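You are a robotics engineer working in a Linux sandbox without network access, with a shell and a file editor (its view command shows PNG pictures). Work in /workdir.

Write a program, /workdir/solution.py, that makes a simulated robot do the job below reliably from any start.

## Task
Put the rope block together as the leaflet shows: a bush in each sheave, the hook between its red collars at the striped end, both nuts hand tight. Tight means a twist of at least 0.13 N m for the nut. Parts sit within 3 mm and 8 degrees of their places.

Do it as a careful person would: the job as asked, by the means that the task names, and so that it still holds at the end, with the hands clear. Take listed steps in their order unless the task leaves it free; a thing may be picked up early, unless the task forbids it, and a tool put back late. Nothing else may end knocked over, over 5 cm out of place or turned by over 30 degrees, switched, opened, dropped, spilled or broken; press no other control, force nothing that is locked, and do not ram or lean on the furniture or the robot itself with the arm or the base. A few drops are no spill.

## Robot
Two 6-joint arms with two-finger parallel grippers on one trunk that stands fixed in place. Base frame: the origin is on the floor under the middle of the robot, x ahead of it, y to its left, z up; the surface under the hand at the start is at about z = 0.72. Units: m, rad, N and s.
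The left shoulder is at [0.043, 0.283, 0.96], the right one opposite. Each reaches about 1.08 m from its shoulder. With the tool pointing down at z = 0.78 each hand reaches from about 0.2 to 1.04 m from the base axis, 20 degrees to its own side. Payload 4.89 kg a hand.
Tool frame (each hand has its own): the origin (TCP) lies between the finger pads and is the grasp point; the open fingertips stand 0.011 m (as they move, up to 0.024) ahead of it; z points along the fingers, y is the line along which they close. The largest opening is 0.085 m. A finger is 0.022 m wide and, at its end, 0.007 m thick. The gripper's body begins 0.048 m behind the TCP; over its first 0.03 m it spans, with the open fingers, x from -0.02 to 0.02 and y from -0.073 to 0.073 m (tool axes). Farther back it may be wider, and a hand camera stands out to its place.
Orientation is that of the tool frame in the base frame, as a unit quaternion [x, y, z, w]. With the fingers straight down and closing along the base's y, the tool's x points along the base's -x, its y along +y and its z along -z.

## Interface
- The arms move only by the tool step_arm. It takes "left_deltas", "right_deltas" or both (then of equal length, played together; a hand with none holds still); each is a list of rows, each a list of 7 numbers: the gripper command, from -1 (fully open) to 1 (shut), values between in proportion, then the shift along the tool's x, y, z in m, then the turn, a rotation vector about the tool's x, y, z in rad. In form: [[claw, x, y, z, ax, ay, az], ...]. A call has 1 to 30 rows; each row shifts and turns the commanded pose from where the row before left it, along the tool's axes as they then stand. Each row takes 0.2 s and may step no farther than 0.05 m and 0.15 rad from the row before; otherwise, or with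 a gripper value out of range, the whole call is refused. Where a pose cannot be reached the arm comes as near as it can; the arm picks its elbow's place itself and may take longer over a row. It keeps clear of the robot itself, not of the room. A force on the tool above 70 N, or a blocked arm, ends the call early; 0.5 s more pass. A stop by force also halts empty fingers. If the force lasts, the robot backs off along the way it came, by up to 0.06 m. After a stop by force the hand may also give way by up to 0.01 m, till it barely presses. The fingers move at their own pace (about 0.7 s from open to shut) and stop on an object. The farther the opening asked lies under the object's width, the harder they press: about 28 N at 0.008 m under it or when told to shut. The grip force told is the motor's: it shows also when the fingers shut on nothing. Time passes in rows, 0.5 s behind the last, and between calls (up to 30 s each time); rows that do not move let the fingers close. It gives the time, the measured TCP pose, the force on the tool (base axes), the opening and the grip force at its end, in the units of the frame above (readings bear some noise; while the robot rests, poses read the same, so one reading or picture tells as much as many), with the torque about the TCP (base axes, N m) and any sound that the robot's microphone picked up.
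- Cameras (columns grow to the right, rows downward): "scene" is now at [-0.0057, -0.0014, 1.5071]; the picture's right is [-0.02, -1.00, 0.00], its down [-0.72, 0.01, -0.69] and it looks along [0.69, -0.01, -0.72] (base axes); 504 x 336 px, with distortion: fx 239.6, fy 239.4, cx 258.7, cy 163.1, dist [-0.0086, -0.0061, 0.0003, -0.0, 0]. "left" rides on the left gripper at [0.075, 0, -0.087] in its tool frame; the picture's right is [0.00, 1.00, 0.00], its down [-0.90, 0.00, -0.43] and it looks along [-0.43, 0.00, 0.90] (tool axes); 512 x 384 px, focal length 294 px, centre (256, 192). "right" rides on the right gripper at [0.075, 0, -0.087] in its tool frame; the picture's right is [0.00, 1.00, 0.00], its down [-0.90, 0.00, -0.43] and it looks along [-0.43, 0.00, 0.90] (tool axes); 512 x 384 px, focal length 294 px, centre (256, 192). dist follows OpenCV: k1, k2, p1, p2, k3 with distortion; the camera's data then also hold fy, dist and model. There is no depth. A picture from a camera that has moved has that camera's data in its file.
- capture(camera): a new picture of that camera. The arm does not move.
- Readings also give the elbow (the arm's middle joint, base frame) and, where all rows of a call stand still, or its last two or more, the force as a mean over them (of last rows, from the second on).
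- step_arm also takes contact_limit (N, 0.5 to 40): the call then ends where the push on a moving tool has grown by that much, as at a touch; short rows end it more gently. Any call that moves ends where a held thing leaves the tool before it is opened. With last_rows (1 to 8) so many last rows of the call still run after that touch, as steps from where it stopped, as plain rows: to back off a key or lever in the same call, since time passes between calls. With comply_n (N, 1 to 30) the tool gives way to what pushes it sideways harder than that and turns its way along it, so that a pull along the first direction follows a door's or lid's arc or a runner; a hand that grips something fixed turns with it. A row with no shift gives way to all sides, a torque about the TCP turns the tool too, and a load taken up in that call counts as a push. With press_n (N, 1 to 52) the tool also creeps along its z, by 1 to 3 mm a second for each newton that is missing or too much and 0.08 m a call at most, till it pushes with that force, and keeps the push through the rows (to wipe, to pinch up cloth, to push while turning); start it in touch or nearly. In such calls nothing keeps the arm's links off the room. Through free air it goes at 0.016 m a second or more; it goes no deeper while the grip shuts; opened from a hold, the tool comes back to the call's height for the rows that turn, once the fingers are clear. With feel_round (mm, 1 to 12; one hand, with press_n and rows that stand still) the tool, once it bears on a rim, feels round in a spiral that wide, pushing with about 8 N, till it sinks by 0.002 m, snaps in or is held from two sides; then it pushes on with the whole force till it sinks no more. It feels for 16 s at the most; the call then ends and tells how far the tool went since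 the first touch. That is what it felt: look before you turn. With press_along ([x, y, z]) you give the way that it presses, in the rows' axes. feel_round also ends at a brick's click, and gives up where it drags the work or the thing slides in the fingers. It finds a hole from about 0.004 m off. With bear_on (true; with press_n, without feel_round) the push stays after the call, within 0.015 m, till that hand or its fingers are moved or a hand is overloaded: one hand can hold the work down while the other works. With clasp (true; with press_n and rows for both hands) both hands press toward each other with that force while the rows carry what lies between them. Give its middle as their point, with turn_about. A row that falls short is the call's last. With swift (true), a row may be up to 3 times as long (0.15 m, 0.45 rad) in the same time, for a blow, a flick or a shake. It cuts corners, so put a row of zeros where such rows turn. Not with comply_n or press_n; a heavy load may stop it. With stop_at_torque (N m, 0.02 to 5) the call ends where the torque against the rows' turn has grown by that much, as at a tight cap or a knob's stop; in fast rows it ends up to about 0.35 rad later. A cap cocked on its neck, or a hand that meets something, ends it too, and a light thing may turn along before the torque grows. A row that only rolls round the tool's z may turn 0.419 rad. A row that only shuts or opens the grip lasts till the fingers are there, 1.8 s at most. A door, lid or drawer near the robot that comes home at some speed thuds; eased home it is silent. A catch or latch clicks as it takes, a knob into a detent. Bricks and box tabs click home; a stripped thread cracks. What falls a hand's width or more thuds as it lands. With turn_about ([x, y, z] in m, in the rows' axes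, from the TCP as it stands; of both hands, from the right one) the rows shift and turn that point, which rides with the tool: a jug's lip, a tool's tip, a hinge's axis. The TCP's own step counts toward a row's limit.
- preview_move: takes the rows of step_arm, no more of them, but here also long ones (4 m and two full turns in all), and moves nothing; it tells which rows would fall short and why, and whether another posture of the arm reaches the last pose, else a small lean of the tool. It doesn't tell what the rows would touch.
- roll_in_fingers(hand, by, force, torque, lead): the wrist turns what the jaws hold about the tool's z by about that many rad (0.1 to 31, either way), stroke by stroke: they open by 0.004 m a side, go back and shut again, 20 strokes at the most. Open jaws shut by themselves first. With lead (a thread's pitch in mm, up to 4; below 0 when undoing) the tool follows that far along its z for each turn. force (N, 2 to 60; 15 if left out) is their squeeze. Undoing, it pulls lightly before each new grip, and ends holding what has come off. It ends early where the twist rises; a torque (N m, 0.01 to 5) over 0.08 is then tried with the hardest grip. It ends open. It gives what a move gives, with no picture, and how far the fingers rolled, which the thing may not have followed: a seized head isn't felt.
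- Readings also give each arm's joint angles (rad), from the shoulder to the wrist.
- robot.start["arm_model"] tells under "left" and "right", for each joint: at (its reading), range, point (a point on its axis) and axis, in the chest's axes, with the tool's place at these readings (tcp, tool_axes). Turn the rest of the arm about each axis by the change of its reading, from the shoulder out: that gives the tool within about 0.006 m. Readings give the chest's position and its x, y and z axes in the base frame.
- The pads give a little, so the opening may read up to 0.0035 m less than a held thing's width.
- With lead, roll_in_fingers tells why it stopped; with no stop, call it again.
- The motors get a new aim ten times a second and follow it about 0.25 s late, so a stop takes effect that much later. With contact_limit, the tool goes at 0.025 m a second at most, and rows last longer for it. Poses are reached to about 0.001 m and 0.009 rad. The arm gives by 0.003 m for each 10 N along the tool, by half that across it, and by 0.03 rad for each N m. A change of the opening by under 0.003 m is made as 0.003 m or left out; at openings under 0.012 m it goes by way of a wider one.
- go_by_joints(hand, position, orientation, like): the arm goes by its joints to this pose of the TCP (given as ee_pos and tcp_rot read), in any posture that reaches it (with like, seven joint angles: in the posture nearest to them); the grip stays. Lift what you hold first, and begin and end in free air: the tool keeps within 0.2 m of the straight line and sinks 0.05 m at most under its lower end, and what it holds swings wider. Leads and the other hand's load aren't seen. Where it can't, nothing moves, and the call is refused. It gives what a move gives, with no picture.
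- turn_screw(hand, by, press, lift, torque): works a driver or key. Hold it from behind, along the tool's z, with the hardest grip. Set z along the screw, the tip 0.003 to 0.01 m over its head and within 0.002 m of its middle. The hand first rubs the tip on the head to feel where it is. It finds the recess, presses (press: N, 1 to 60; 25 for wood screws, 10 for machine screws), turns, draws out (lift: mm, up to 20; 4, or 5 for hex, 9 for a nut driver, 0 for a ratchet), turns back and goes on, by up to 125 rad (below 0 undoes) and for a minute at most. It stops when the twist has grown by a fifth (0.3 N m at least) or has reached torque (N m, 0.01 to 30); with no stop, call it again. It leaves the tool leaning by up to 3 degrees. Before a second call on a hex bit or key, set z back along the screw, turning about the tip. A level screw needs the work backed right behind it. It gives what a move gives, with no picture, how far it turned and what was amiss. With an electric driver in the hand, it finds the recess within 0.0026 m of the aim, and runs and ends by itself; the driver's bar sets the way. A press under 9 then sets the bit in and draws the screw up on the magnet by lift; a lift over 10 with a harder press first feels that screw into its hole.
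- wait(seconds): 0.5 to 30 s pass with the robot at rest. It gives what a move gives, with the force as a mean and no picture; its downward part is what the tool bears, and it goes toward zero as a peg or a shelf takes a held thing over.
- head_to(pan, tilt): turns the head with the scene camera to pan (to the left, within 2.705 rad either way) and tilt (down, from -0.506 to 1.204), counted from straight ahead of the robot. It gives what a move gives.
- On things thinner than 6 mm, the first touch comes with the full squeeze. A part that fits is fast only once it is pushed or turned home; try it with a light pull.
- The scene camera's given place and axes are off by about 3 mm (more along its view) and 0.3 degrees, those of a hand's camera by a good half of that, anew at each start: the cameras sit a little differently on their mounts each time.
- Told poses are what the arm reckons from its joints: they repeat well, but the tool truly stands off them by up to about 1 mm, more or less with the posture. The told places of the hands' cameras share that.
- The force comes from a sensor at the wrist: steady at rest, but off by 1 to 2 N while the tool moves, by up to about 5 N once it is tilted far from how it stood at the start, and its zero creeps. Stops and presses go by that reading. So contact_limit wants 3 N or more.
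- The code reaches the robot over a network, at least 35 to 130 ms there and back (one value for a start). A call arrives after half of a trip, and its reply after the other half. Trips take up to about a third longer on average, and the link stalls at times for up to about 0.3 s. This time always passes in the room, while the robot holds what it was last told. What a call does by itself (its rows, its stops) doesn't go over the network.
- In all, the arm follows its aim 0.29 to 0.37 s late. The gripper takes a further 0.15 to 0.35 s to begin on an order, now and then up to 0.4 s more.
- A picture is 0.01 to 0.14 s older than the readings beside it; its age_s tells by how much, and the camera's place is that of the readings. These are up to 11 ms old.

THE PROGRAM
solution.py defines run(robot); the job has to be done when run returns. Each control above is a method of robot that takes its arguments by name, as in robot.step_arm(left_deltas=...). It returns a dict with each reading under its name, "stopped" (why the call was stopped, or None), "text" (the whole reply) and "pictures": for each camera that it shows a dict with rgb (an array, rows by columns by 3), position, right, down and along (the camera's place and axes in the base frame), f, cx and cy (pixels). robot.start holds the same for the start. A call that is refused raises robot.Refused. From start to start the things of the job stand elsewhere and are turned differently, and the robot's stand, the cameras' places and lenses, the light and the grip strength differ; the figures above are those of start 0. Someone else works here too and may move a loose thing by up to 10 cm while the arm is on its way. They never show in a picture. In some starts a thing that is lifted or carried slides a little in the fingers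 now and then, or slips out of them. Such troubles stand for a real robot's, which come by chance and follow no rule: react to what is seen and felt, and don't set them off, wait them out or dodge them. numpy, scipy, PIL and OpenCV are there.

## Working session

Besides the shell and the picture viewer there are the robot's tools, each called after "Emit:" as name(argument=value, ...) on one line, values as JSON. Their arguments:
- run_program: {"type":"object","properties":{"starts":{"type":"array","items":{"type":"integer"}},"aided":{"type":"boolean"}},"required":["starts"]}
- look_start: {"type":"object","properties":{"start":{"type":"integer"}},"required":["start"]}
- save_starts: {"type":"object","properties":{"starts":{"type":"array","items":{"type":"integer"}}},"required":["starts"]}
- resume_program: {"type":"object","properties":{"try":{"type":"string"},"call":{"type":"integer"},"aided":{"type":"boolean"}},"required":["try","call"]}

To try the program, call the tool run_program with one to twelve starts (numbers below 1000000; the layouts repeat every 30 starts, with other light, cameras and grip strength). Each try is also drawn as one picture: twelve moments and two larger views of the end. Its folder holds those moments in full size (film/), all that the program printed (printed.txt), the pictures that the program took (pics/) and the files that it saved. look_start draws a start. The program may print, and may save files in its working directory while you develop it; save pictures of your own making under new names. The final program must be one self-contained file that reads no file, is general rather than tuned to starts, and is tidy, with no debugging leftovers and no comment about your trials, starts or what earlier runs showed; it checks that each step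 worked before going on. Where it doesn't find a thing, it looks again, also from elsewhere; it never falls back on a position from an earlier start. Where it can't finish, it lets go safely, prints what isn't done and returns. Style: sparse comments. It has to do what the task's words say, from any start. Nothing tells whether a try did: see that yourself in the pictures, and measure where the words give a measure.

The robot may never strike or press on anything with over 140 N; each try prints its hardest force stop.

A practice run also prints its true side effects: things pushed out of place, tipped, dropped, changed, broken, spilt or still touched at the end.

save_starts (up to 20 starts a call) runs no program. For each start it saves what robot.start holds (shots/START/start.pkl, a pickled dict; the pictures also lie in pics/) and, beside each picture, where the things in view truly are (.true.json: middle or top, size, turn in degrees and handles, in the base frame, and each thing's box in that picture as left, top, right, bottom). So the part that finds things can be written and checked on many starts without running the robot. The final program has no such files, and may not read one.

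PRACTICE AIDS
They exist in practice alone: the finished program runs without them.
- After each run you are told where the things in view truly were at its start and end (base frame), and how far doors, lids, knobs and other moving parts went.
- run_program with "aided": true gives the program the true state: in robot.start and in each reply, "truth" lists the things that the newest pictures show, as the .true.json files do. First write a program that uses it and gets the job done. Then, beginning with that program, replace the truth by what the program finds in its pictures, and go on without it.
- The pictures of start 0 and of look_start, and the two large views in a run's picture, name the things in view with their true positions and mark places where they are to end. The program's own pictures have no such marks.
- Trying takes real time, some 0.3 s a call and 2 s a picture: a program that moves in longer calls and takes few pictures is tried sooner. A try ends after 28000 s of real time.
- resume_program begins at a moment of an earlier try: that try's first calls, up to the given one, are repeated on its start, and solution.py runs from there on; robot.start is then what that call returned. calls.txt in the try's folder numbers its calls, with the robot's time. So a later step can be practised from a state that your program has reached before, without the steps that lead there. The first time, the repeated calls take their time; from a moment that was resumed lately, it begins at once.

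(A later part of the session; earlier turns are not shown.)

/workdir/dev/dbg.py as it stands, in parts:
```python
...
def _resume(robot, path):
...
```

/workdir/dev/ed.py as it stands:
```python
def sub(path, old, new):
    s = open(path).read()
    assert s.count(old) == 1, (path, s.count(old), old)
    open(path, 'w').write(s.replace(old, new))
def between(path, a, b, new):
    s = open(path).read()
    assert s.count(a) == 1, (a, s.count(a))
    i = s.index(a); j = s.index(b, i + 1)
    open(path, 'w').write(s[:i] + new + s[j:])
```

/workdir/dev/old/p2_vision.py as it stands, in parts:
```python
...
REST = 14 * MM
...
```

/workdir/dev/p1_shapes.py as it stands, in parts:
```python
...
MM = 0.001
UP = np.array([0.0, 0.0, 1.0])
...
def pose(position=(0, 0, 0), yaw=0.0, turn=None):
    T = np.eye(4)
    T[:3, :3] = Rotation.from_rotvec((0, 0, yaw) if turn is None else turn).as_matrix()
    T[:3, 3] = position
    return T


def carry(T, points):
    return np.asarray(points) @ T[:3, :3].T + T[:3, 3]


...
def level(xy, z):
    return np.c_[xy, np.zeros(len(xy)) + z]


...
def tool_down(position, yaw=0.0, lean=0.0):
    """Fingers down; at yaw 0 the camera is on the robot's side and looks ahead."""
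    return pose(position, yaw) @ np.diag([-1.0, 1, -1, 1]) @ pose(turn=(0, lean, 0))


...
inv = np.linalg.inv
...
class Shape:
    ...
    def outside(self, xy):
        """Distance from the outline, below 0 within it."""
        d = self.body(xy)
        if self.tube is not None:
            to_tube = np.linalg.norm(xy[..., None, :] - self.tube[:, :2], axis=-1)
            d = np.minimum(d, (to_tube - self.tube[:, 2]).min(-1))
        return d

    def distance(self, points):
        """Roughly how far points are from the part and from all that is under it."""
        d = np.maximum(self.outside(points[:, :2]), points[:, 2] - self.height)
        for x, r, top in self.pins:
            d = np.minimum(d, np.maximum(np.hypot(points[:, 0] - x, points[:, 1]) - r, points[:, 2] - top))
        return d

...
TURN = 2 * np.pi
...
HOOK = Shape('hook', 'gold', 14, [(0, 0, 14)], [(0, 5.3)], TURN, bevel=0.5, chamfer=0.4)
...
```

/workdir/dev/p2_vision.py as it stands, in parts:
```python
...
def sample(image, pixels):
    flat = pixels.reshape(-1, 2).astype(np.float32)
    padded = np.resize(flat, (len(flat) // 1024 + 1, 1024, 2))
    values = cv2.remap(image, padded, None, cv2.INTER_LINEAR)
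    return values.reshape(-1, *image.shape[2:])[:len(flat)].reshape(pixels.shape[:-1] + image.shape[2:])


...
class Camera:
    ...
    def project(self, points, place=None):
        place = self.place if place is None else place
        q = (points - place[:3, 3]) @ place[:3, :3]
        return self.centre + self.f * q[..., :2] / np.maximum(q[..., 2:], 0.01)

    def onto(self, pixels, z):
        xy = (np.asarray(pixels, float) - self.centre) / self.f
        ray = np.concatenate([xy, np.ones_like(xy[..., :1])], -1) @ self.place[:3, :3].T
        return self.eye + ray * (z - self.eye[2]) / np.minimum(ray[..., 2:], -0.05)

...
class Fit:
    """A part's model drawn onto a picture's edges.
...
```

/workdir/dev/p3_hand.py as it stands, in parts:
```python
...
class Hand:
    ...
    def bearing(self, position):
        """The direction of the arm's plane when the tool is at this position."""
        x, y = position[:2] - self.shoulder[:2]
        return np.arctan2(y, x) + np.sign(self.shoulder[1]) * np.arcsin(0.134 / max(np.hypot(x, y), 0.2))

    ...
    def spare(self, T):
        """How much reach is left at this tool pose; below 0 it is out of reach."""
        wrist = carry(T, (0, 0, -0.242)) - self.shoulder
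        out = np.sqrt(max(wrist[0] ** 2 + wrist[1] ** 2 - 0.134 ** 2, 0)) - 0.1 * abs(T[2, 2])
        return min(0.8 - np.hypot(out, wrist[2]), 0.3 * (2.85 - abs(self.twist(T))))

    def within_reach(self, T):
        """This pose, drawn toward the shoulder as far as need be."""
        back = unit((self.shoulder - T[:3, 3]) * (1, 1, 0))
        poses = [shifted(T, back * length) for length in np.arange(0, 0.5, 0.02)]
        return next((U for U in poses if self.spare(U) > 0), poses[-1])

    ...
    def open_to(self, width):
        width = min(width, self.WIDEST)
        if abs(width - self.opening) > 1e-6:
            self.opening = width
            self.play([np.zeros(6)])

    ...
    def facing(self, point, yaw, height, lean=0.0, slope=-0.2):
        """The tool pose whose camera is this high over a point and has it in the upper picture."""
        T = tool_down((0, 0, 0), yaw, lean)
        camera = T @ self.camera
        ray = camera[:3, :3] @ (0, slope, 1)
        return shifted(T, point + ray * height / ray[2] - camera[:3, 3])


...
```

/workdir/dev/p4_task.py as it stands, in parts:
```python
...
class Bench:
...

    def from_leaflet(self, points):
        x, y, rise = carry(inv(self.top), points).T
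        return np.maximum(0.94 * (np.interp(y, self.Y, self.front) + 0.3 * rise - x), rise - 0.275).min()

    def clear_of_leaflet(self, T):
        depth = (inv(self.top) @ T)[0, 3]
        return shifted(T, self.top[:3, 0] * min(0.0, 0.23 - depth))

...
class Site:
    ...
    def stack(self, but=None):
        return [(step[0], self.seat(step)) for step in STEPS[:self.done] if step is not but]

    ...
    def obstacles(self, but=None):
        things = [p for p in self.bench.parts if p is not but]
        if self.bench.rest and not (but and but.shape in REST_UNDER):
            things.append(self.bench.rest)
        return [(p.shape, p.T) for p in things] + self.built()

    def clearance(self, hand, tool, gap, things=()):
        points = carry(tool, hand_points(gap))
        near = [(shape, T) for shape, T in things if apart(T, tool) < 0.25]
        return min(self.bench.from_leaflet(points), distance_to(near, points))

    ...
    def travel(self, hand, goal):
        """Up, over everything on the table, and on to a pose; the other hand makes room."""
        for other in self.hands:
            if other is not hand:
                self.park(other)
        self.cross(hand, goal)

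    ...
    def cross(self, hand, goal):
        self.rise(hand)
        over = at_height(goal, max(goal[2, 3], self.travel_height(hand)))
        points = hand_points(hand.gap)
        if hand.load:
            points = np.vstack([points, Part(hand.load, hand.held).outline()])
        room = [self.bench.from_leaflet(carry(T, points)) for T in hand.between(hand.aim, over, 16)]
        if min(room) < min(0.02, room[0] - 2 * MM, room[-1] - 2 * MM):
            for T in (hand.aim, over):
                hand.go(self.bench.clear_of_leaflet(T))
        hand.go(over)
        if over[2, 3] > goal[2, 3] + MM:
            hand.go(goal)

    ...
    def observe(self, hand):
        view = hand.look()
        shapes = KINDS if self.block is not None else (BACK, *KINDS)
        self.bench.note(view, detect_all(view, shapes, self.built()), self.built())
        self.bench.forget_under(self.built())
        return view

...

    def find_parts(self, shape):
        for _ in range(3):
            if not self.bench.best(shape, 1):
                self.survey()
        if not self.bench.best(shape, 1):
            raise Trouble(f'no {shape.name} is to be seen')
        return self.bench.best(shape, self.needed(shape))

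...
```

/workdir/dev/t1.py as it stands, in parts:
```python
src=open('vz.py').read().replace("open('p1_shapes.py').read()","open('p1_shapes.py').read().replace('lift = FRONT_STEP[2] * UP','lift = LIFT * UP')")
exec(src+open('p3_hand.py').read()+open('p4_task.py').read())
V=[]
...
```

```bash
cd /workdir/dev && cat >> p2_vision.py <<'E'

class Hull:
    """The space over the table where several views agree on a colour that no known thing accounts for."""

    CELL = 3 * MM
    AXES = np.arange(0, 0.48, CELL), np.arange(-0.65, 0.65, CELL), np.arange(CELL / 2, 0.09, CELL)

    def __init__(self, views, colour, things, room):
        self.top = views[0].top
        self.points = carry(self.top, np.stack(np.meshgrid(*self.AXES, indexing='ij'), -1))
        some = sum(sample(view.colours[colour], view.project(self.points)) for view in views) > 1.2
        some[some] = room(self.points[some]) > 0
        points, alike = self.points[some], [thing for thing in things if thing[0].colour == colour]
        seen = shown = fresh = 0.0
        for view in views:
            pixels, visible = view.project(points), view.visible(points, things)
            hit = sample(view.colours[colour], pixels) * visible
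            seen, shown = seen + visible, shown + hit
            fresh = fresh + hit * view.visible(view.onto(pixels, view.table - MM), alike)
        self.value = np.zeros(some.shape)
        self.value[some] = shown * (0.4 * shown + 0.6 * fresh) / np.maximum(seen, 2) ** 2

    def filled(self, points):
        """For each set of points, how far it lies within the hull."""
        index = (carry(inv(self.top), points) - [axis[0] for axis in self.AXES]) / self.CELL
        return ndimage.map_coordinates(self.value, np.moveaxis(index, -1, 0), order=1).mean(-1)

    def poses(self, shape, count):
        """Poses of a part, upright or not, in which it fits the hull best."""
        random, tries = np.random.default_rng(0), 20000
        solid = level(shape.face[:50], random.uniform(0.2, 0.8, 50) * shape.height)
        centre = solid.mean(0)
        weights = self.value.ravel() ** 2 + 1e-12
        anchors = self.points.reshape(-1, 3)[random.choice(len(weights), tries, p=weights / weights.sum())]
        tilts = [0, 0, 0.2, 0.4, 0.6] + [1.0, 1.57, 1.57, 1.57] * (shape.reach < 0.02)
        angles = np.c_[random.uniform(0, TURN, tries), random.choice(tilts, tries), random.uniform(0, TURN, tries)]
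        turns = Rotation.from_euler('ZYZ', angles).as_matrix()
        places = anchors - (turns @ (random.choice(solid, tries) - centre)[..., None])[..., 0]

        def scores(turns, places):
            return self.filled((solid - centre) @ np.swapaxes(turns, -1, -2) + places[..., None, :])

        best = np.argsort(-scores(turns, places))[:200]
        turns, places, each = turns[best], places[best], np.arange(200)
        for size in np.geomspace(1, 0.25, 10):
            steps = size * random.normal(size=(20, 1, 6)) * (np.arange(20) > 0)[:, None, None]
            new_turns = Rotation.from_rotvec(0.1 * steps[:, 0, 3:]).as_matrix()[:, None] @ turns
            new_places = places + 3 * MM * steps[..., :3]
            best = scores(new_turns, new_places).argmax(0)
            turns, places = new_turns[best, each], new_places[best, each]
        return [pose(places[i], turn=Rotation.from_matrix(turns[i]).as_rotvec()) @ pose(-centre)
                for i in np.argsort(-scores(turns, places))[:count]]

    def clear(self, shape, T):
        points = carry(inv(T), self.points[self.value > 0])
        self.value[self.value > 0] *= shape.outside(points[:, :2]) > 3 * MM


def top_toward(shape, T, point):
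    """The same pose of a part that is alike on both faces, with its top toward this point."""
    if shape is HOOK or carry(inv(T), point)[2] > shape.height / 2:
        return T
    return T @ pose(shape.height * UP, turn=(np.pi, 0, 0))


def fit_freely(views, shape, T, things):
    """Fits a part in any pose to several views in turn; gives the pose and how well it matches."""
    for slack, spans in ((1.0, (6, 3)), (0.4, (3, 2)), (0.15, (1.5,))):
        fits = []
        for view in views:
            fits.append(Fit(view, shape, top_toward(shape, T, view.eye),
                            slack * np.array([3 * MM] * 3 + [0.15] * 3), things, spans))
            T = fits[-1].T
    return T, sum(fit.match * fit.seen for fit in fits) / max(sum(fit.seen for fit in fits), 1.5)
E
python3 - <<'E'
from ed import *
f='p4_task.py'
sub(f,'''    def from_leaflet(self, points):
        x, y, rise = carry(inv(self.top), points).T
        return np.maximum(0.94 * (np.interp(y, self.Y, self.front) + 0.3 * rise - x), rise - 0.275).min()
''','''    def from_leaflet(self, points):
        x, y, rise = carry(inv(self.top), points).T
        return np.maximum(0.94 * (np.interp(y, self.Y, self.front) + 0.3 * rise - x), rise - 0.275)
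''')
sub(f,"min(self.bench.from_leaflet(points), distance_to","min(self.bench.from_leaflet(points).min(), distance_to")
sub(f,"self.bench.from_leaflet(carry(T, points)) for","self.bench.from_leaflet(carry(T, points)).min() for")
sub(f,'''    def find_parts(self, shape):''','''    def views_round(self, point):
        """Several near views of a place on the table."""
        point = np.append(point[:2], self.hands[0].table + 0.02)
        hand = max(self.hands, key=lambda hand: hand.spare(tool_down(point)) + 0.2 * hand.calibrated)
        hand.open_to(hand.WIDEST)
        views = []
        for turn, lean in ((-1.5, 0.0), (0, -0.3), (0, 0.35), (1.5, 0.0)):
            goal = hand.within_reach(hand.facing(point, hand.bearing(point) + turn, 0.25, lean, 0.0))
            if self.clearance(hand, goal, hand.gap) < 0.01:
                goal = self.bench.clear_of_leaflet(goal)
            self.travel(hand, goal)
            views.append(self.observe(hand))
        return views

    def find_stray(self, views, shape):
        """The likeliest pose of a part that lies anyhow, and how well the views bear it out."""
        things = self.obstacles()

        def room(points):
            return np.min([self.bench.from_leaflet(points),
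                           *(other.distance(carry(inv(T), points)) for other, T in things if other is not REST)], 0)

        hull, found = Hull(views, shape.colour, [t for t in things if t[0] is not REST], room), []
        for _ in range(3):
            starts = hull.poses(shape, 24)
            found += [fit_freely(views, shape, T, things) for T in starts]
            hull.clear(shape, starts[0])
        return max(found, key=lambda option: option[1])

    def find_parts(self, shape):''')
E
cat > e6.py <<'E'
import re as _re, glob as _glob
def run(robot):
    path = sorted(_glob.glob('/workdir/runs/%s/s*.pkl' % CASE))[-1]
    job = _resume(robot, path)
    L = open('/workdir/runs/%s/log.txt' % CASE).read()
    at = np.array(_re.findall(r'DROPPED.* at \[(.*)\]', L)[-1].split(), float) * MM
    job.views_round(at)
E
for s in 1 2 3 4 5 7 8 29; do ls ../runs/027_start$s/s*.pkl | tail -2 | tr '\n' ' '; grep DROPPED ../runs/027_start$s/log.txt | tail -1; done
```

```text
../runs/027_start1/s0089.pkl ../runs/027_start1/s0106.pkl [102 165s] DROPPED bush row 3 at [685.1 -32.8 833. ]
../runs/027_start2/s0202.pkl ../runs/027_start2/s0220.pkl [216 336s] DROPPED middle plate row 12 at [ 674.2 -201.3  831.8]
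../runs/027_start3/s0363.pkl ../runs/027_start3/s0387.pkl ../runs/027_start4/s0215.pkl ../runs/027_start4/s0232.pkl [228 363s] DROPPED collar row 3 at [742.4 -63.1 835. ]
../runs/027_start5/s0424.pkl ../runs/027_start5/s0444.pkl [331 550s] DROPPED front cheek row 16 at [632.1 -40.2 832.8]
../runs/027_start7/s0280.pkl ../runs/027_start7/s0297.pkl [293 469s] DROPPED bush row 7 at [733.5  30.3 837.3]
../runs/027_start8/s0140.pkl ../runs/027_start8/s0158.pkl [154 249s] DROPPED middle plate row 8 at [552.3  -0.5 834.8]
../runs/027_start29/s0089.pkl ../runs/027_start29/s0106.pkl [102 175s] DROPPED bush row 13 at [748.7 120.3 836.9]
```

```bash
cd /workdir/dev; ls; wc -l p*.py; cat build.sh; ls /workdir; ls /workdir/runs | tail -20
```

```text
a.png
base.py
build.sh
cal013.pkl
dbg.py
e1.py
e2.py
e3.py
e4.py
e5.py
e6.py
ed.py
last.sh
lay.py
m.png
mont.py
old
p1_shapes.py
p2_vision.py
p3_hand.py
p4_task.py
reach.py
t.py
t1.py
tbias.py
tcal.py
tclosed.py
tdet.py
thook.py
tmodel.py
tplan.py
trel.py
tsurv.py
ttable.py
ttable2.py
util.py
vz.py
  276 p1_shapes.py
  425 p2_vision.py
  225 p3_hand.py
  809 p4_task.py
 1735 total
#!/bin/bash
cd /workdir/dev; cat p1_shapes.py p2_vision.py p3_hand.py p4_task.py "$@" > ../solution.py; python3 -c "import ast;ast.parse(open('../solution.py').read())"
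dev
pics
runs
shots
solution.py
start0
026_start15
026_start16
026_start18
026_start19
026_start20
026_start21
026_start23
026_start24
026_start25
026_start26
026_start27
026_start28
027_start1
027_start2
027_start29
027_start3
027_start4
027_start5
027_start7
027_start8
```

```bash
cd /workdir/dev; cat p1_shapes.py p2_vision.py
```

```text
"""Assembles the two-sheave rope block in the order of its leaflet."""
import itertools

import cv2
import numpy as np
from scipy import ndimage
from scipy.optimize import least_squares
from scipy.spatial.transform import Rotation

MM = 0.001
UP = np.array([0.0, 0.0, 1.0])
TABLE = 0.72


# ---------------------------------------------------------------- poses

def pose(position=(0, 0, 0), yaw=0.0, turn=None):
    T = np.eye(4)
    T[:3, :3] = Rotation.from_rotvec((0, 0, yaw) if turn is None else turn).as_matrix()
    T[:3, 3] = position
    return T


def carry(T, points):
    return np.asarray(points) @ T[:3, :3].T + T[:3, 3]


def shifted(T, by):
    return pose(by) @ T


def at_height(T, z):
    return shifted(T, (z - T[2, 3]) * UP)


def yaw_of(T):
    return np.arctan2(T[1, 0], T[0, 0])


def tilt_of(T):
    return np.arccos(np.clip(abs(T[2, 2]), 0, 1))


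def wrap(angle, period=2 * np.pi):
    return (angle + period / 2) % period - period / 2


def unit(v):
    return v / np.maximum(np.linalg.norm(v, axis=-1, keepdims=True), 1e-12)


def level(xy, z):
    return np.c_[xy, np.zeros(len(xy)) + z]


def apart(A, B):
    return np.linalg.norm(A[:2, 3] - B[:2, 3])


def tool_down(position, yaw=0.0, lean=0.0):
    """Fingers down; at yaw 0 the camera is on the robot's side and looks ahead."""
    return pose(position, yaw) @ np.diag([-1.0, 1, -1, 1]) @ pose(turn=(0, lean, 0))


def tool_yaw(T):
    return np.arctan2(-T[0, 1], T[1, 1])


inv = np.linalg.inv


# ---------------------------------------------------------------- the parts

class Shape:
    """A flat part in its own frame: bars (x0, x1, radius) less bores (x, radius), in mm."""

    def __init__(self, name, colour, height, bars, bores=(), period=0.0, rings=(), bevel=0.0, chamfer=0.0):
        self.name, self.colour, self.period = name, colour, period
        self.height, self.bevel, self.chamfer = height * MM, bevel * MM, chamfer * MM
        self.bars = np.array(bars, float) * MM
        self.bores = np.array(bores, float).reshape(-1, 2) * MM
        self.rings = np.array(rings, float) * MM
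        self.width = self.pinch = 2 * self.bars[0, 2]
        self.handle = np.eye(4)
        self.pins, self.stripe, self.tube = (), None, None

    def body(self, xy):
        x, y = xy[..., 0], xy[..., 1]
        return np.min([np.hypot(x - np.clip(x, a, b), y) - r for a, b, r in self.bars], axis=0)

    def outside(self, xy):
        """Distance from the outline, below 0 within it."""
        d = self.body(xy)
        if self.tube is not None:
            to_tube = np.linalg.norm(xy[..., None, :] - self.tube[:, :2], axis=-1)
            d = np.minimum(d, (to_tube - self.tube[:, 2]).min(-1))
        return d

    def distance(self, points):
        """Roughly how far points are from the part and from all that is under it."""
        d = np.maximum(self.outside(points[:, :2]), points[:, 2] - self.height)
        for x, r, top in self.pins:
            d = np.minimum(d, np.maximum(np.hypot(points[:, 0] - x, points[:, 1]) - r, points[:, 2] - top))
        return d

    def prepare(self):
        grid = np.stack(np.meshgrid(np.arange(-90, 115, 0.5), np.arange(-50, 50, 0.5)), -1) * MM
        depth = self.outside(grid)
        solid = grid[depth < 0]
        self.area, self.middle = len(solid) * 0.25 * MM ** 2, np.append(solid.mean(0), 0)
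        self.reach = np.linalg.norm(solid, axis=1).max()
        face = depth < -(0.8 * MM if self.area < 1e-3 else 2 * MM)
        for x, r in self.bores:
            face &= np.hypot(grid[..., 0] - x, grid[..., 1]) > r + 0.9 * MM
        if self.stripe is not None:
            face &= np.abs(grid[..., 0] - self.stripe.mean()) > 8 * MM
            self.band = np.array([(self.stripe.mean(), y * MM) for y in range(-12, 13, 6)])
        pick = np.random.default_rng(0).choice
        self.face = pick(grid[face], 120, replace=False)
        self.around = pick(grid[(depth > 4 * MM) & (depth < 8 * MM)], 120, replace=False)
        self.rim, self.normal = self.outline()
        return self

    def outline(self):
        rim, normal = [], []
        for a, b, r in self.bars:
            p, n = circle(0, r)
            p[:, 0] += np.where(n[:, 0] > 0, b, a)
            rim.append(p), normal.append(n)
            for side in (-1, 1):
                x = np.arange(a + MM, b, 1.5 * MM)
                rim.append(np.c_[x, 0 * x + side * r]), normal.append(np.c_[0 * x, 0 * x + side])
        rim, normal = np.vstack(rim), np.vstack(normal)
        keep = self.outside(rim + 1.5 * MM * normal) > 1.45 * MM
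        return rim[keep], normal[keep]

    def edges(self, eye):
        """Points on the edges that a camera at eye can see, with their tangents."""
        points, tangents = [], []

        def add(xy, z, normal):
            points.append(level(xy, z))
            tangents.append(level(normal[:, ::-1] * (-1, 1), 0))

        def add_flanks(x, r, z):
            away = np.arccos(min(1.0, r / max(np.hypot(eye[0] - x, eye[1]), 1e-6)))
            for angle in np.arctan2(eye[1], eye[0] - x) + np.array([-away, away]):
                if away > 1.0:
                    points.append(np.c_[0 * z + x + r * np.cos(angle), 0 * z + r * np.sin(angle), z])
                    tangents.append(np.tile(UP, (len(z), 1)))

        top = self.height - self.bevel
        add(self.rim, top, self.normal)
        facing = (unit(eye - level(self.rim, 0))[:, :2] * self.normal).sum(1) * self.height > 1.2 * MM
        add(self.rim[facing], self.height - top, self.normal[facing])
        for x, r in () if self.pins else self.bores:
            p, n = circle(x, r)
            add(p, self.height - self.chamfer, n)
        for r in self.rings:
            p, n = circle(0, r)
            add(p, top, n)
        if self.stripe is not None:
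            y = np.arange(-14, 15, 2) * MM
            for x in self.stripe:
                add(np.c_[0 * y + x, y], top, np.c_[0 * y + 1, 0 * y])
        if self.tube is not None:
            line = level(self.tube[:, :2], self.height / 2)
            along = unit(np.gradient(line, axis=0))
            across = unit(np.cross(along, eye - line)) * self.tube[:, 2:]
            for side in (-1, 1):
                points.append((line + side * across)[3:-1]), tangents.append(along[3:-1])
        if not self.period and not len(self.rings):
            add_flanks(0, self.width / 2, np.arange(1.5 * MM, self.height - MM, MM))
        points, tangents = [np.vstack(points)], [np.vstack(tangents)]
        free = ~self.hides(points[0], eye, 1.5 * MM, body=False)
        points, tangents = [points[0][free]], [tangents[0][free]]
        for x, r, top in self.pins:
            p, n = circle(x, r - MM)
            add(p, top, n)
            add_flanks(x, r, np.arange(8 * MM, top - 2 * MM, 3 * MM))
        return np.vstack(points), np.vstack(tangents)

    def hides(self, points, eye, margin, body=True):
        """Which lines of sight from points to the eye pass through this part."""
        hidden = np.zeros(len(points), bool)
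        sight = eye - points
        if body:
            rise = np.where(np.abs(sight[:, 2]) < 1e-6, 1e-6, sight[:, 2])
            for z in np.linspace(0, self.height, 3 if self.height < 5 * MM else 7):
                share = (z - points[:, 2]) / rise
                hit = points[:, :2] + share[:, None] * sight[:, :2]
                hidden |= (share > 0.002) & (share < 1) & (self.outside(hit) < margin)
        for x, r, top in self.pins:
            flat = sight[:, :2]
            share = (((x, 0) - points[:, :2]) * flat).sum(1) / np.maximum((flat ** 2).sum(1), 1e-9)
            share = np.clip(share, 0, np.maximum((top - points[:, 2]) / sight[:, 2], 0))
            nearest = points[:, :2] + share[:, None] * flat
            hidden |= (share > 0) & (np.linalg.norm(nearest - (x, 0), axis=1) < r + margin)
        return hidden


class Hexagon(Shape):
    SIDES = np.array([(np.cos(a), np.sin(a)) for a in np.arange(6) * np.pi / 3])

    def body(self, xy):
        return (xy @ self.SIDES.T).max(-1) - self.width / 2

    def outline(self):
        steps = np.linspace(-0.22, 0.22, 6) * self.width
        rim = [n * self.width / 2 + s * np.array([-n[1], n[0]]) for n in self.SIDES for s in steps]
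        return np.array(rim), np.repeat(self.SIDES, len(steps), axis=0)


class Closed(Shape):
    """The back cheek with the front cheek lying loosely on its pins."""

    def edges(self, eye):
        lift = (FRONT_STEP[2] + MM) * UP
        lower, upper = super().edges(eye), FRONT.edges(eye - lift)
        keep = np.r_[~FRONT.hides(lower[0] - lift, eye - lift, 1.5 * MM),
                     ~self.hides(upper[0] + lift, eye, 1.5 * MM, body=False)]
        return np.vstack([lower[0], upper[0] + lift])[keep], np.vstack([lower[1], upper[1]])[keep]


def circle(x, r):
    count = max(24, int(2 * np.pi * r / (1.5 * MM)) // 4 * 4)
    angles = (np.arange(count) + 0.5) * 2 * np.pi / count
    normal = np.c_[np.cos(angles), np.sin(angles)]
    return normal * r + (x, 0), normal


TURN = 2 * np.pi
PLAIN, AXLE, STRIPED = -50 * MM, 0.0, 66 * MM
PITCH = 1.5 * MM
PIN_TOP = {PLAIN: 60 * MM, AXLE: 48 * MM, STRIPED: 60 * MM}
CHEEK = [(0, 0, 33), (-50, 66, 17)], [(-50, 5.4), (0, 6.4), (66, 5.4)]

BACK = Shape('back cheek', 'blue', 4, *CHEEK, TURN)
CLOSED = Closed('block', 'blue', 4, *CHEEK, TURN)
FRONT = Shape('front cheek', 'blue', 4, *CHEEK, TURN)
PLATE = Shape('middle plate', 'grey', 4, [(0, 0, 33), (-50, 0, 17)], [(-50, 5.4), (0, 6.4)], TURN)
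SHEAVE = Shape('sheave', 'grey', 16, [(0, 0, 28.8)], [(0, 10.45)], rings=(14.5, 22), bevel=0.1, chamfer=1.0)
BUSH = Shape('bush', 'gold', 17, [(0, 0, 9.8)], [(0, 6.35)], bevel=0.8, chamfer=0.8)
SPACER = Shape('spacer', 'black', 17, [(0, 0, 9)], [(0, 5.5)], bevel=0.6, chamfer=0.9)
COLLAR = Shape('collar', 'red', 12, [(0, 0, 12)], [(0, 5.4)], bevel=0.6, chamfer=0.9)
NUT = Hexagon('nut', 'grey', 11, [(0, 0, 8.5)], [(0, 5.2)], TURN / 6)
HOOK = Shape('hook', 'gold', 14, [(0, 0, 14)], [(0, 5.3)], TURN, bevel=0.5, chamfer=0.4)
REST = Shape('plate rest', 'table', 14, [(-68, 68, 30)])

BACK.pins = CLOSED.pins = [(x, 6 * MM if x == AXLE else 5 * MM, top) for x, top in PIN_TOP.items()]
BACK.stripe = FRONT.stripe = np.array([36, 48]) * MM
HOOK_LINE = np.array([
    (12, 0.5, 6), (22, 0, 5.9), (32.2, 1.5, 5.9), (40.5, 6.3, 6.1), (48.4, 12.9, 6.4), (57, 18.9, 6.5),
    (66, 20.9, 6.7), (75.5, 18.9, 6.7), (83.9, 11.5, 6.8), (87.2, 0, 6.9), (84.6, -10.3, 6.8),
    (77.1, -18.2, 5.6), (68, -20.9, 4.6), (60.8, -20.6, 3.9)]) * MM
HOOK.tube = ndimage.zoom(HOOK_LINE, (4, 1), order=1)
HOOK.handle, HOOK.pinch = pose((45.5 * MM, 10.5 * MM, 0), np.radians(38)), 13.5 * MM
NUT.handle = pose(yaw=TURN / 12)
REST_UNDER = {FRONT: pose((-0.001, -0.05, 0), TURN / 4), PLATE: pose((-0.006, 0.05, 0), TURN / 4)}
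for _shape in (BACK, CLOSED, FRONT, PLATE, SHEAVE, BUSH, SPACER, COLLAR, NUT, HOOK, REST):
    _shape.prepare()

# The leaflet's steps: the part, its pin, and the height of its seat over the table.
STEPS = [(shape, pin, seat * MM) for shape, pin, seat in (
    (COLLAR, STRIPED, 4), (SPACER, PLAIN, 4), (BUSH, AXLE, 4),
    (SHEAVE, AXLE, 4), (PLATE, AXLE, 21), (HOOK, STRIPED, 16),
    (COLLAR, STRIPED, 30), (SPACER, PLAIN, 25), (BUSH, AXLE, 25),
    (SHEAVE, AXLE, 25), (FRONT, AXLE, 42), (NUT, PLAIN, 46), (NUT, STRIPED, 46))]
HOOK_STEP, FRONT_STEP, NUT_STEPS = STEPS[5], STEPS[10], STEPS[11:]


def fingertips(gap):
    """How far the fingertips stand ahead of the TCP at this opening."""
    return np.sqrt(0.057 ** 2 - ((gap - 0.0125) / 2) ** 2) - 0.0327


# ---------------------------------------------------------------- seeing

def ramp(value, low, high):
    return np.clip((value - low) / (high - low), 0, 1)


def sample(image, pixels):
    flat = pixels.reshape(-1, 2).astype(np.float32)
    padded = np.resize(flat, (len(flat) // 1024 + 1, 1024, 2))
    values = cv2.remap(image, padded, None, cv2.INTER_LINEAR)
    return values.reshape(-1, *image.shape[2:])[:len(flat)].reshape(pixels.shape[:-1] + image.shape[2:])


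def told_place(picture):
    axes = np.array([picture[k] for k in ('right', 'down', 'along')], float).T
    return pose(picture['position'], turn=Rotation.from_matrix(axes).as_rotvec())


def tones_of(rgb):
    """Red and blue against green, and the light, all as logarithms."""
    logs = np.log(cv2.GaussianBlur(np.asarray(rgb, np.float32), (0, 0), 0.8) + 8)
    return np.dstack([logs[..., 0] - logs[..., 1], logs[..., 2] - logs[..., 1], logs.mean(2)])


def commonest(tones):
    some = tones[::max(1, len(tones) // 300)]
    return some[np.argmax((np.abs(some[:, None] - some).sum(2) < 0.05).sum(1))]


def find_table(picture):
    """The table top's frame: x runs inward from its front edge, y along it from the middle of the parts."""
    place, tones = told_place(picture), tones_of(picture['rgb']) * np.float32((1, 1, 0.15))
    gaze = place[:3, 3] + place[:3, 2] * (TABLE - place[2, 3]) / place[2, 2]

    def from_above(frame, x, y):
        q = carry(inv(place) @ frame, np.dstack(np.meshgrid(x, y, [0.0], indexing='ij')))
        return sample(tones, (picture['cx'], picture['cy']) + picture['f'] * q[..., :2] / q[..., 2:])

    x, y = np.arange(-0.65, 0.2, 0.01), np.arange(-0.6, 0.6, 0.005)
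    near = from_above(pose(gaze), x[30:], y[40:-40]).reshape(-1, 3)
    warmth = near[:, 0] - near[:, 1]
    wood = commonest(near[warmth > np.median(warmth)])
    edges = []
    for yaw in np.radians(np.arange(-70, 71)):
        wooden = 1 - ramp(np.abs(from_above(pose(gaze, yaw), x, y) - wood).sum(2), 0.06, 0.14)
        step = np.correlate(wooden.mean(1), [-1 / 5] * 5 + [1 / 15] * 15)
        edges.append((step.max(), yaw, x[step.argmax() + 5]))
    _, yaw, front = max(edges)
    frame = pose(gaze, yaw) @ pose((front, 0, 0))
    labels, _ = ndimage.label(np.abs(from_above(frame, np.arange(0.02, 0.46, 0.005), y) - wood).sum(2) > 0.45)
    rim = np.concatenate([labels[0], labels[-1], labels[:, 0], labels[:, -1]])
    spots = y[np.nonzero(~np.isin(labels, [0, *rim]))[1]]
    return frame @ pose((0, np.percentile(spots, (3, 97)).mean() if len(spots) else 0.0, 0))


class Camera:
    """What a hand's camera can see from one place, past its own fingers."""

    def __init__(self, picture, place, tool, gap):
        self.f, self.centre = picture['f'], np.array([picture['cx'], picture['cy']]) - 0.5
        self.size = picture['rgb'].shape[:2]
        self.place, self.eye, self.tool = place, place[:3, 3], tool
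        self.open_view = self.past_fingers(gap)

    def project(self, points, place=None):
        place = self.place if place is None else place
        q = (points - place[:3, 3]) @ place[:3, :3]
        return self.centre + self.f * q[..., :2] / np.maximum(q[..., 2:], 0.01)

    def onto(self, pixels, z):
        xy = (np.asarray(pixels, float) - self.centre) / self.f
        ray = np.concatenate([xy, np.ones_like(xy[..., :1])], -1) @ self.place[:3, :3].T
        return self.eye + ray * (z - self.eye[2]) / np.minimum(ray[..., 2:], -0.05)

    def past_fingers(self, gap):
< truncated lines 352-403 >
..., np.arange(2, rows, 4)))
        likely = open_view & self.over_table(self.onto(pixels, self.table), 0.4, 0.48)
        wood = commonest(small[likely if likely.sum() > 500 else open_view][:, :2])
        weight = (open_view & (np.abs(small[..., :2] - wood).sum(2) < 0.09)).astype(np.float32)
        overall = small[weight > 0].mean(0)
        local = ((cv2.GaussianBlur(small * weight[..., None], (0, 0), 8) + 0.02 * overall)
                 / (cv2.GaussianBlur(weight, (0, 0), 8)[..., None] + 0.02))
        r, b, light = np.moveaxis(tone - cv2.resize(local, (columns, rows)), 2, 0)
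        blue, red = ramp(b - r, 0.45, 0.6), ramp(r + 0.7 * np.minimum(b, 0), 0.2, 0.35)
        maps = {
            'blue': blue,
            'grey': ramp(b - r, 0.08, 0.15) * (1 - blue) * ramp(light, -1.0, -0.75),
            'red': red,
            'gold': ramp(r - b, 0.18, 0.32) * ramp(light, -1.7, -1.3) * (1 - red),
            'black': ramp(-light, 0.45, 0.75) * ramp(b - r, -0.25, -0.1) * (1 - blue),
            'table': (1 - ramp(np.abs(b - r), 0.08, 0.15)) * ramp(light, -1.0, -0.7)}
        return {name: (value * self.open_view).astype(np.float32) for name, value in maps.items()}

    def contrast(self, pixels, normals):
        along = normals[..., ::-1] * (0.7, -0.7)
        step = sum(sample(self.tones, pixels + 0.7 * normals + s * along)
                   - sample(self.tones, pixels - 0.7 * normals + s * along) for s in (-1, 1))
        return np.linalg.norm(step, axis=-1) / 2

    def nearest_edges(self, pixels, normals, span):
        """For each pixel the best edge along its normal: its offset and its strength."""
        offsets = np.arange(-span - 0.5, span + 0.51, 0.25)
        g = self.contrast(pixels[:, None] + offsets[:, None] * normals[:, None], normals[:, None])
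        g = ndimage.gaussian_filter1d(g, 1.2, axis=1) / sample(self.brightness, pixels)[:, None]
        before, at, after = g[:, :-2], g[:, 1:-1], g[:, 2:]
        merit = ((at > before) & (at >= after)) * np.sqrt(at) * np.exp(-(offsets[1:-1] / span) ** 2)
        i, k = np.arange(len(g)), merit.argmax(1)
        bend = np.minimum(before[i, k] - 2 * at[i, k] + after[i, k], -1e-9)
        offset = offsets[k + 1] + np.clip(0.125 * (before[i, k] - after[i, k]) / bend, -0.2, 0.2)
        return offset, at[i, k] * (merit[i, k] > 0)

    def share(self, colour, xy, z, T, others=()):
        """How much of these points of a part shows this colour; None if few are in view."""
        points = carry(T, level(xy, z))
        points = points[self.visible(points, others)]
        if len(points) < 0.15 * len(xy):
            return None
        return sample(self.colours[colour], self.project(points)).mean()


class Fit:
    """A part's model drawn onto a picture's edges.

    slack: how far the start may be off, along and about the part's own axes.
    """

    def __init__(self, view, shape, start, slack, others=(), spans=(3, 2, 1.5, 1.5)):
        self.view, self.shape, self.others = view, shape, others
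        self.T, self.match, self.merit, self.seen = start, 0.0, 0.0, 0.0
        slack, change = np.array(slack, float), np.zeros(6)
        slack[5] *= shape.period > 0

        def moved(c):
            return start @ pose(c[:3] * slack[:3], turn=c[3:] * slack[3:])

        for span in spans:
            points, normals, self.seen = view.edges(shape, moved(change), others)
            if len(points) < 12:
                return
            pixels = view.project(carry(moved(change), points))
            offset, strength = view.nearest_edges(pixels, normals, span)
            found = pixels + offset[:, None] * normals
            trust = ramp(strength, 0.02, 0.1)

            def misses(c):
                return ((view.project(carry(moved(c), points)) - found) * normals).sum(1)

            for _ in range(3):
                miss = misses(change)
                slope = np.array([misses(change + 1e-3 * e) - miss for e in np.eye(6)]).T / 1e-3
                weight = trust / (1 + (miss / (span / 3)) ** 2)
                change = change - np.linalg.solve(slope.T * weight @ slope + np.eye(6),
                                                  slope.T * weight @ miss + change)
        self.T = moved(change)
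        close = (np.abs(misses(change)) < 1.0) * trust
        self.match = close.mean()
        self.merit = (np.exp(-(misses(change) / 0.6) ** 2) * trust).mean()
        self.pairs = points, found, normals, close

    def colour(self):
        shape = self.shape
        return self.view.share(shape.colour, shape.face, shape.height, self.T, self.others) or 0.0


def search(view, shape, starts, radius, others=(), axes=((1, 0, 0), (0, 1, 0))):
    """The shift of one of these poses whose edges fall best on the picture's."""
    best, best_score = starts[0], -1.0
    step = max(0.9 * np.linalg.norm(starts[0][:3, 3] - view.eye) / view.f, radius / 12)
    line = np.arange(-round(radius / step), round(radius / step) + 1) * step
    shifts = np.dstack(np.meshgrid(line, line)).reshape(-1, 2) @ np.array(axes, float)
    for T in starts:
        points, normals, _ = view.edges(shape, T, others)
        if len(points) < 12:
            continue
        thin = slice(None, None, 1 + len(points) // 130)
        pixels = view.project(carry(T, points[thin]) + shifts[:, None])
        strength = view.contrast(pixels, normals[thin]) / np.maximum(sample(view.brightness, pixels), 30)
        scores = np.minimum(strength, 0.2).mean(1)
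        if scores.max() > best_score:
            best, best_score = shifted(T, shifts[scores.argmax()]), scores.max()
    return best


def by_colour(view, patches, middle, radius):
    """The level pose near middle at which patches (points, colour, weight) best meet their colours."""
    line = np.arange(-radius, radius + MM, 5 * MM)
    shifts = np.dstack(np.meshgrid(line, line, [0.0])).reshape(-1, 3)
    best, best_score = None, -np.inf
    for yaw in np.arange(0, TURN, TURN / 48):
        T = pose(middle, yaw)
        scores = sum(weight * sample(view.colours[colour], view.project(carry(T, points) + shifts[:, None])).mean(1)
                     for points, colour, weight in patches)
        if scores.max() > best_score:
            best, best_score = shifted(T, shifts[scores.argmax()]), scores.max()
    return best


def long_part(view, shape, middle):
    """The pose of a long part that best covers a blob of its colour."""
    patches = [(shape.face[:60], shape.colour, 1.0), (shape.around[:60], shape.colour, -1.0)]
    if shape.stripe is not None:
        patches.append((shape.band, 'gold', 0.3))
    patches = [(level(xy, 0.7 * shape.height) - shape.middle, *rest) for xy, *rest in patches]
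    return by_colour(view, patches, middle, 0.02) @ pose(-shape.middle)


def lying_flat(height=1.0 * MM):
    return 5 * MM, 5 * MM, height, 1e-4, 1e-4, 0.2


def settle(view, shape, T, radius, others=(), spread=0.07, slack=lying_flat()):
    """Fits a part that lies flat within radius of this pose."""
    if not shape.period:
        turns = [0.0]
    elif shape is NUT:
        turns = np.arange(-3, 3) * TURN / 36
    else:
        turns = np.arange(-round(spread / 0.023), round(spread / 0.023) + 1) * 0.023
    starts = [T @ pose(shape.middle, turn) @ pose(-shape.middle) for turn in turns]
    return Fit(view, shape, search(view, shape, starts, radius, others), slack, others)


def blobs(view, colour, z, least, most):
    """Where patches of this colour lie, if their area on the level z is within bounds."""
    mask = (view.colours[colour] > 0.5).astype(np.uint8)
    mask = cv2.morphologyEx(mask, cv2.MORPH_CLOSE, np.ones((3, 3), np.uint8))
    _, _, stats, centres = cv2.connectedComponentsWithStats(mask)
    for stat, centre in zip(stats[1:], centres[1:]):
        at, right, below = view.onto(centre + np.array([(0, 0), (1, 0), (0, 1)]), z)
        if least < stat[4] * abs(np.cross(right - at, below - at)[2]) < most:
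            yield at


def detect(view, shape, others=()):
    """All parts of one kind that lie flat in this view, the best fit first."""
    levels = [view.table + REST.height, view.table] if shape in (FRONT, PLATE) else [view.table]
    most = 1.6 * shape.area + 1.6 * shape.width * shape.height
    if shape.period == TURN:
        most *= 1.6
    fits = []
    for at in blobs(view, shape.colour, levels[0] + shape.height / 2, 0.25 * shape.area, most):
        if not view.over_table(at, 0.53, 0.65):
            continue
        if not view.visible(at[None] - UP * shape.height / 2, others)[0]:
            continue
        starts = [pose((at[0], at[1], z)) for z in levels]
        if shape.period == TURN:
            tries = [settle(view, shape, long_part(view, shape, T[:3, 3]), 0.014, others, 0.12) for T in starts]
        else:
            tries = [settle(view, shape, T, 6 * MM + 0.1 * shape.width, others) for T in starts]
        fit = max(tries, key=lambda f: f.merit)
        if genuine(fit) and all(apart(fit.T, f.T) > shape.width / 2 for f in fits):
            fits.append(fit)
    return sorted(fits, key=lambda f: -f.match)


def genuine(fit):
    view, shape = fit.view, fit.shape
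    if fit.match < 0.6 or fit.seen < 0.6 or fit.colour() < 0.35:
        return False
    on_table = view.share('table', shape.around, view.table - fit.T[2, 3], fit.T,
                          [*fit.others, (shape, fit.T)])
    if on_table is not None and on_table < 0.4:
        return False
    if shape in (BACK, FRONT):
        pins = pin_share(view, fit.T)
        return pins is not None and (pins > 0.3) == (shape is BACK)
    return True


def pin_share(view, T):
    """How far pins are seen to stand on a cheek at this pose."""
    points = [(x, 0, z) for x, top in PIN_TOP.items() for z in np.linspace(0.6, 0.97, 6) * top]
    points = carry(shifted(T, (0, 0, view.table - T[2, 3])), points)
    points = points[view.visible(points)]
    return sample(view.colours['grey'], view.project(points)).mean() if len(points) > 8 else None


def overlap(a, b):
    """Whether two things, each with a shape and a pose T, claim the same place."""
    if a.shape.area < b.shape.area:
        a, b = b, a
    points = carry(inv(a.T) @ b.T, level(b.shape.face, 0))
    return (a.shape.outside(points[:, :2]) < MM).mean() > 0.4


def detect_all(view, shapes, others=()):
    """The parts of these kinds in a view; of two that claim one place the better is kept."""
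    fits = [fit for shape in shapes for fit in detect(view, shape, others)]
    kept = []
    for fit in sorted(fits, key=lambda f: -(f.match * f.colour() + 0.3 * (f.shape.area > 7e-4))):
        if any(overlap(fit, k) for k in kept):
            continue
        if not view.visible(carry(fit.T, [fit.shape.middle + UP * fit.shape.height]),
                            [(k.shape, k.T) for k in kept if k.shape is BACK])[0]:
            continue
        kept.append(fit)
    return kept



class Hull:
    """The space over the table where several views agree on a colour that no known thing accounts for."""

    CELL = 3 * MM
    AXES = np.arange(0, 0.48, CELL), np.arange(-0.65, 0.65, CELL), np.arange(CELL / 2, 0.09, CELL)

    def __init__(self, views, colour, things, room):
        self.top = views[0].top
        self.points = carry(self.top, np.stack(np.meshgrid(*self.AXES, indexing='ij'), -1))
        some = sum(sample(view.colours[colour], view.project(self.points)) for view in views) > 1.2
        some[some] = room(self.points[some]) > 0
        points, alike = self.points[some], [thing for thing in things if thing[0].colour == colour]
        seen = shown = fresh = 0.0
        for view in views:
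            pixels, visible = view.project(points), view.visible(points, things)
            hit = sample(view.colours[colour], pixels) * visible
            seen, shown = seen + visible, shown + hit
            fresh = fresh + hit * view.visible(view.onto(pixels, view.table - MM), alike)
        self.value = np.zeros(some.shape)
        self.value[some] = shown * (0.4 * shown + 0.6 * fresh) / np.maximum(seen, 2) ** 2

    def filled(self, points):
        """For each set of points, how far it lies within the hull."""
        index = (carry(inv(self.top), points) - [axis[0] for axis in self.AXES]) / self.CELL
        return ndimage.map_coordinates(self.value, np.moveaxis(index, -1, 0), order=1).mean(-1)

    def poses(self, shape, count):
        """Poses of a part, upright or not, in which it fits the hull best."""
        random, tries = np.random.default_rng(0), 20000
        solid = level(shape.face[:50], random.uniform(0.2, 0.8, 50) * shape.height)
        centre = solid.mean(0)
        weights = self.value.ravel() ** 2 + 1e-12
        anchors = self.points.reshape(-1, 3)[random.choice(len(weights), tries, p=weights / weights.sum())]
        tilts = [0, 0, 0.2, 0.4, 0.6] + [1.0, 1.57, 1.57, 1.57] * (shape.reach < 0.02)
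        angles = np.c_[random.uniform(0, TURN, tries), random.choice(tilts, tries), random.uniform(0, TURN, tries)]
        turns = Rotation.from_euler('ZYZ', angles).as_matrix()
        places = anchors - (turns @ (random.choice(solid, tries) - centre)[..., None])[..., 0]

        def scores(turns, places):
            return self.filled((solid - centre) @ np.swapaxes(turns, -1, -2) + places[..., None, :])

        best = np.argsort(-scores(turns, places))[:200]
        turns, places, each = turns[best], places[best], np.arange(200)
        for size in np.geomspace(1, 0.25, 10):
            steps = size * random.normal(size=(20, 1, 6)) * (np.arange(20) > 0)[:, None, None]
            new_turns = Rotation.from_rotvec(0.1 * steps[:, 0, 3:]).as_matrix()[:, None] @ turns
            new_places = places + 3 * MM * steps[..., :3]
            best = scores(new_turns, new_places).argmax(0)
            turns, places = new_turns[best, each], new_places[best, each]
        return [pose(places[i], turn=Rotation.from_matrix(turns[i]).as_rotvec()) @ pose(-centre)
                for i in np.argsort(-scores(turns, places))[:count]]

    def clear(self, shape, T):
        points = carry(inv(T), self.points[self.value > 0])
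        self.value[self.value > 0] *= shape.outside(points[:, :2]) > 3 * MM


def top_toward(shape, T, point):
    """The same pose of a part that is alike on both faces, with its top toward this point."""
    if shape is HOOK or carry(inv(T), point)[2] > shape.height / 2:
        return T
    return T @ pose(shape.height * UP, turn=(np.pi, 0, 0))


def fit_freely(views, shape, T, things):
    """Fits a part in any pose to several views in turn; gives the pose and how well it matches."""
    for slack, spans in ((1.0, (6, 3)), (0.4, (3, 2)), (0.15, (1.5,))):
        fits = []
        for view in views:
            fits.append(Fit(view, shape, top_toward(shape, T, view.eye),
                            slack * np.array([3 * MM] * 3 + [0.15] * 3), things, spans))
            T = fits[-1].T
    return T, sum(fit.match * fit.seen for fit in fits) / max(sum(fit.seen for fit in fits), 1.5)
```

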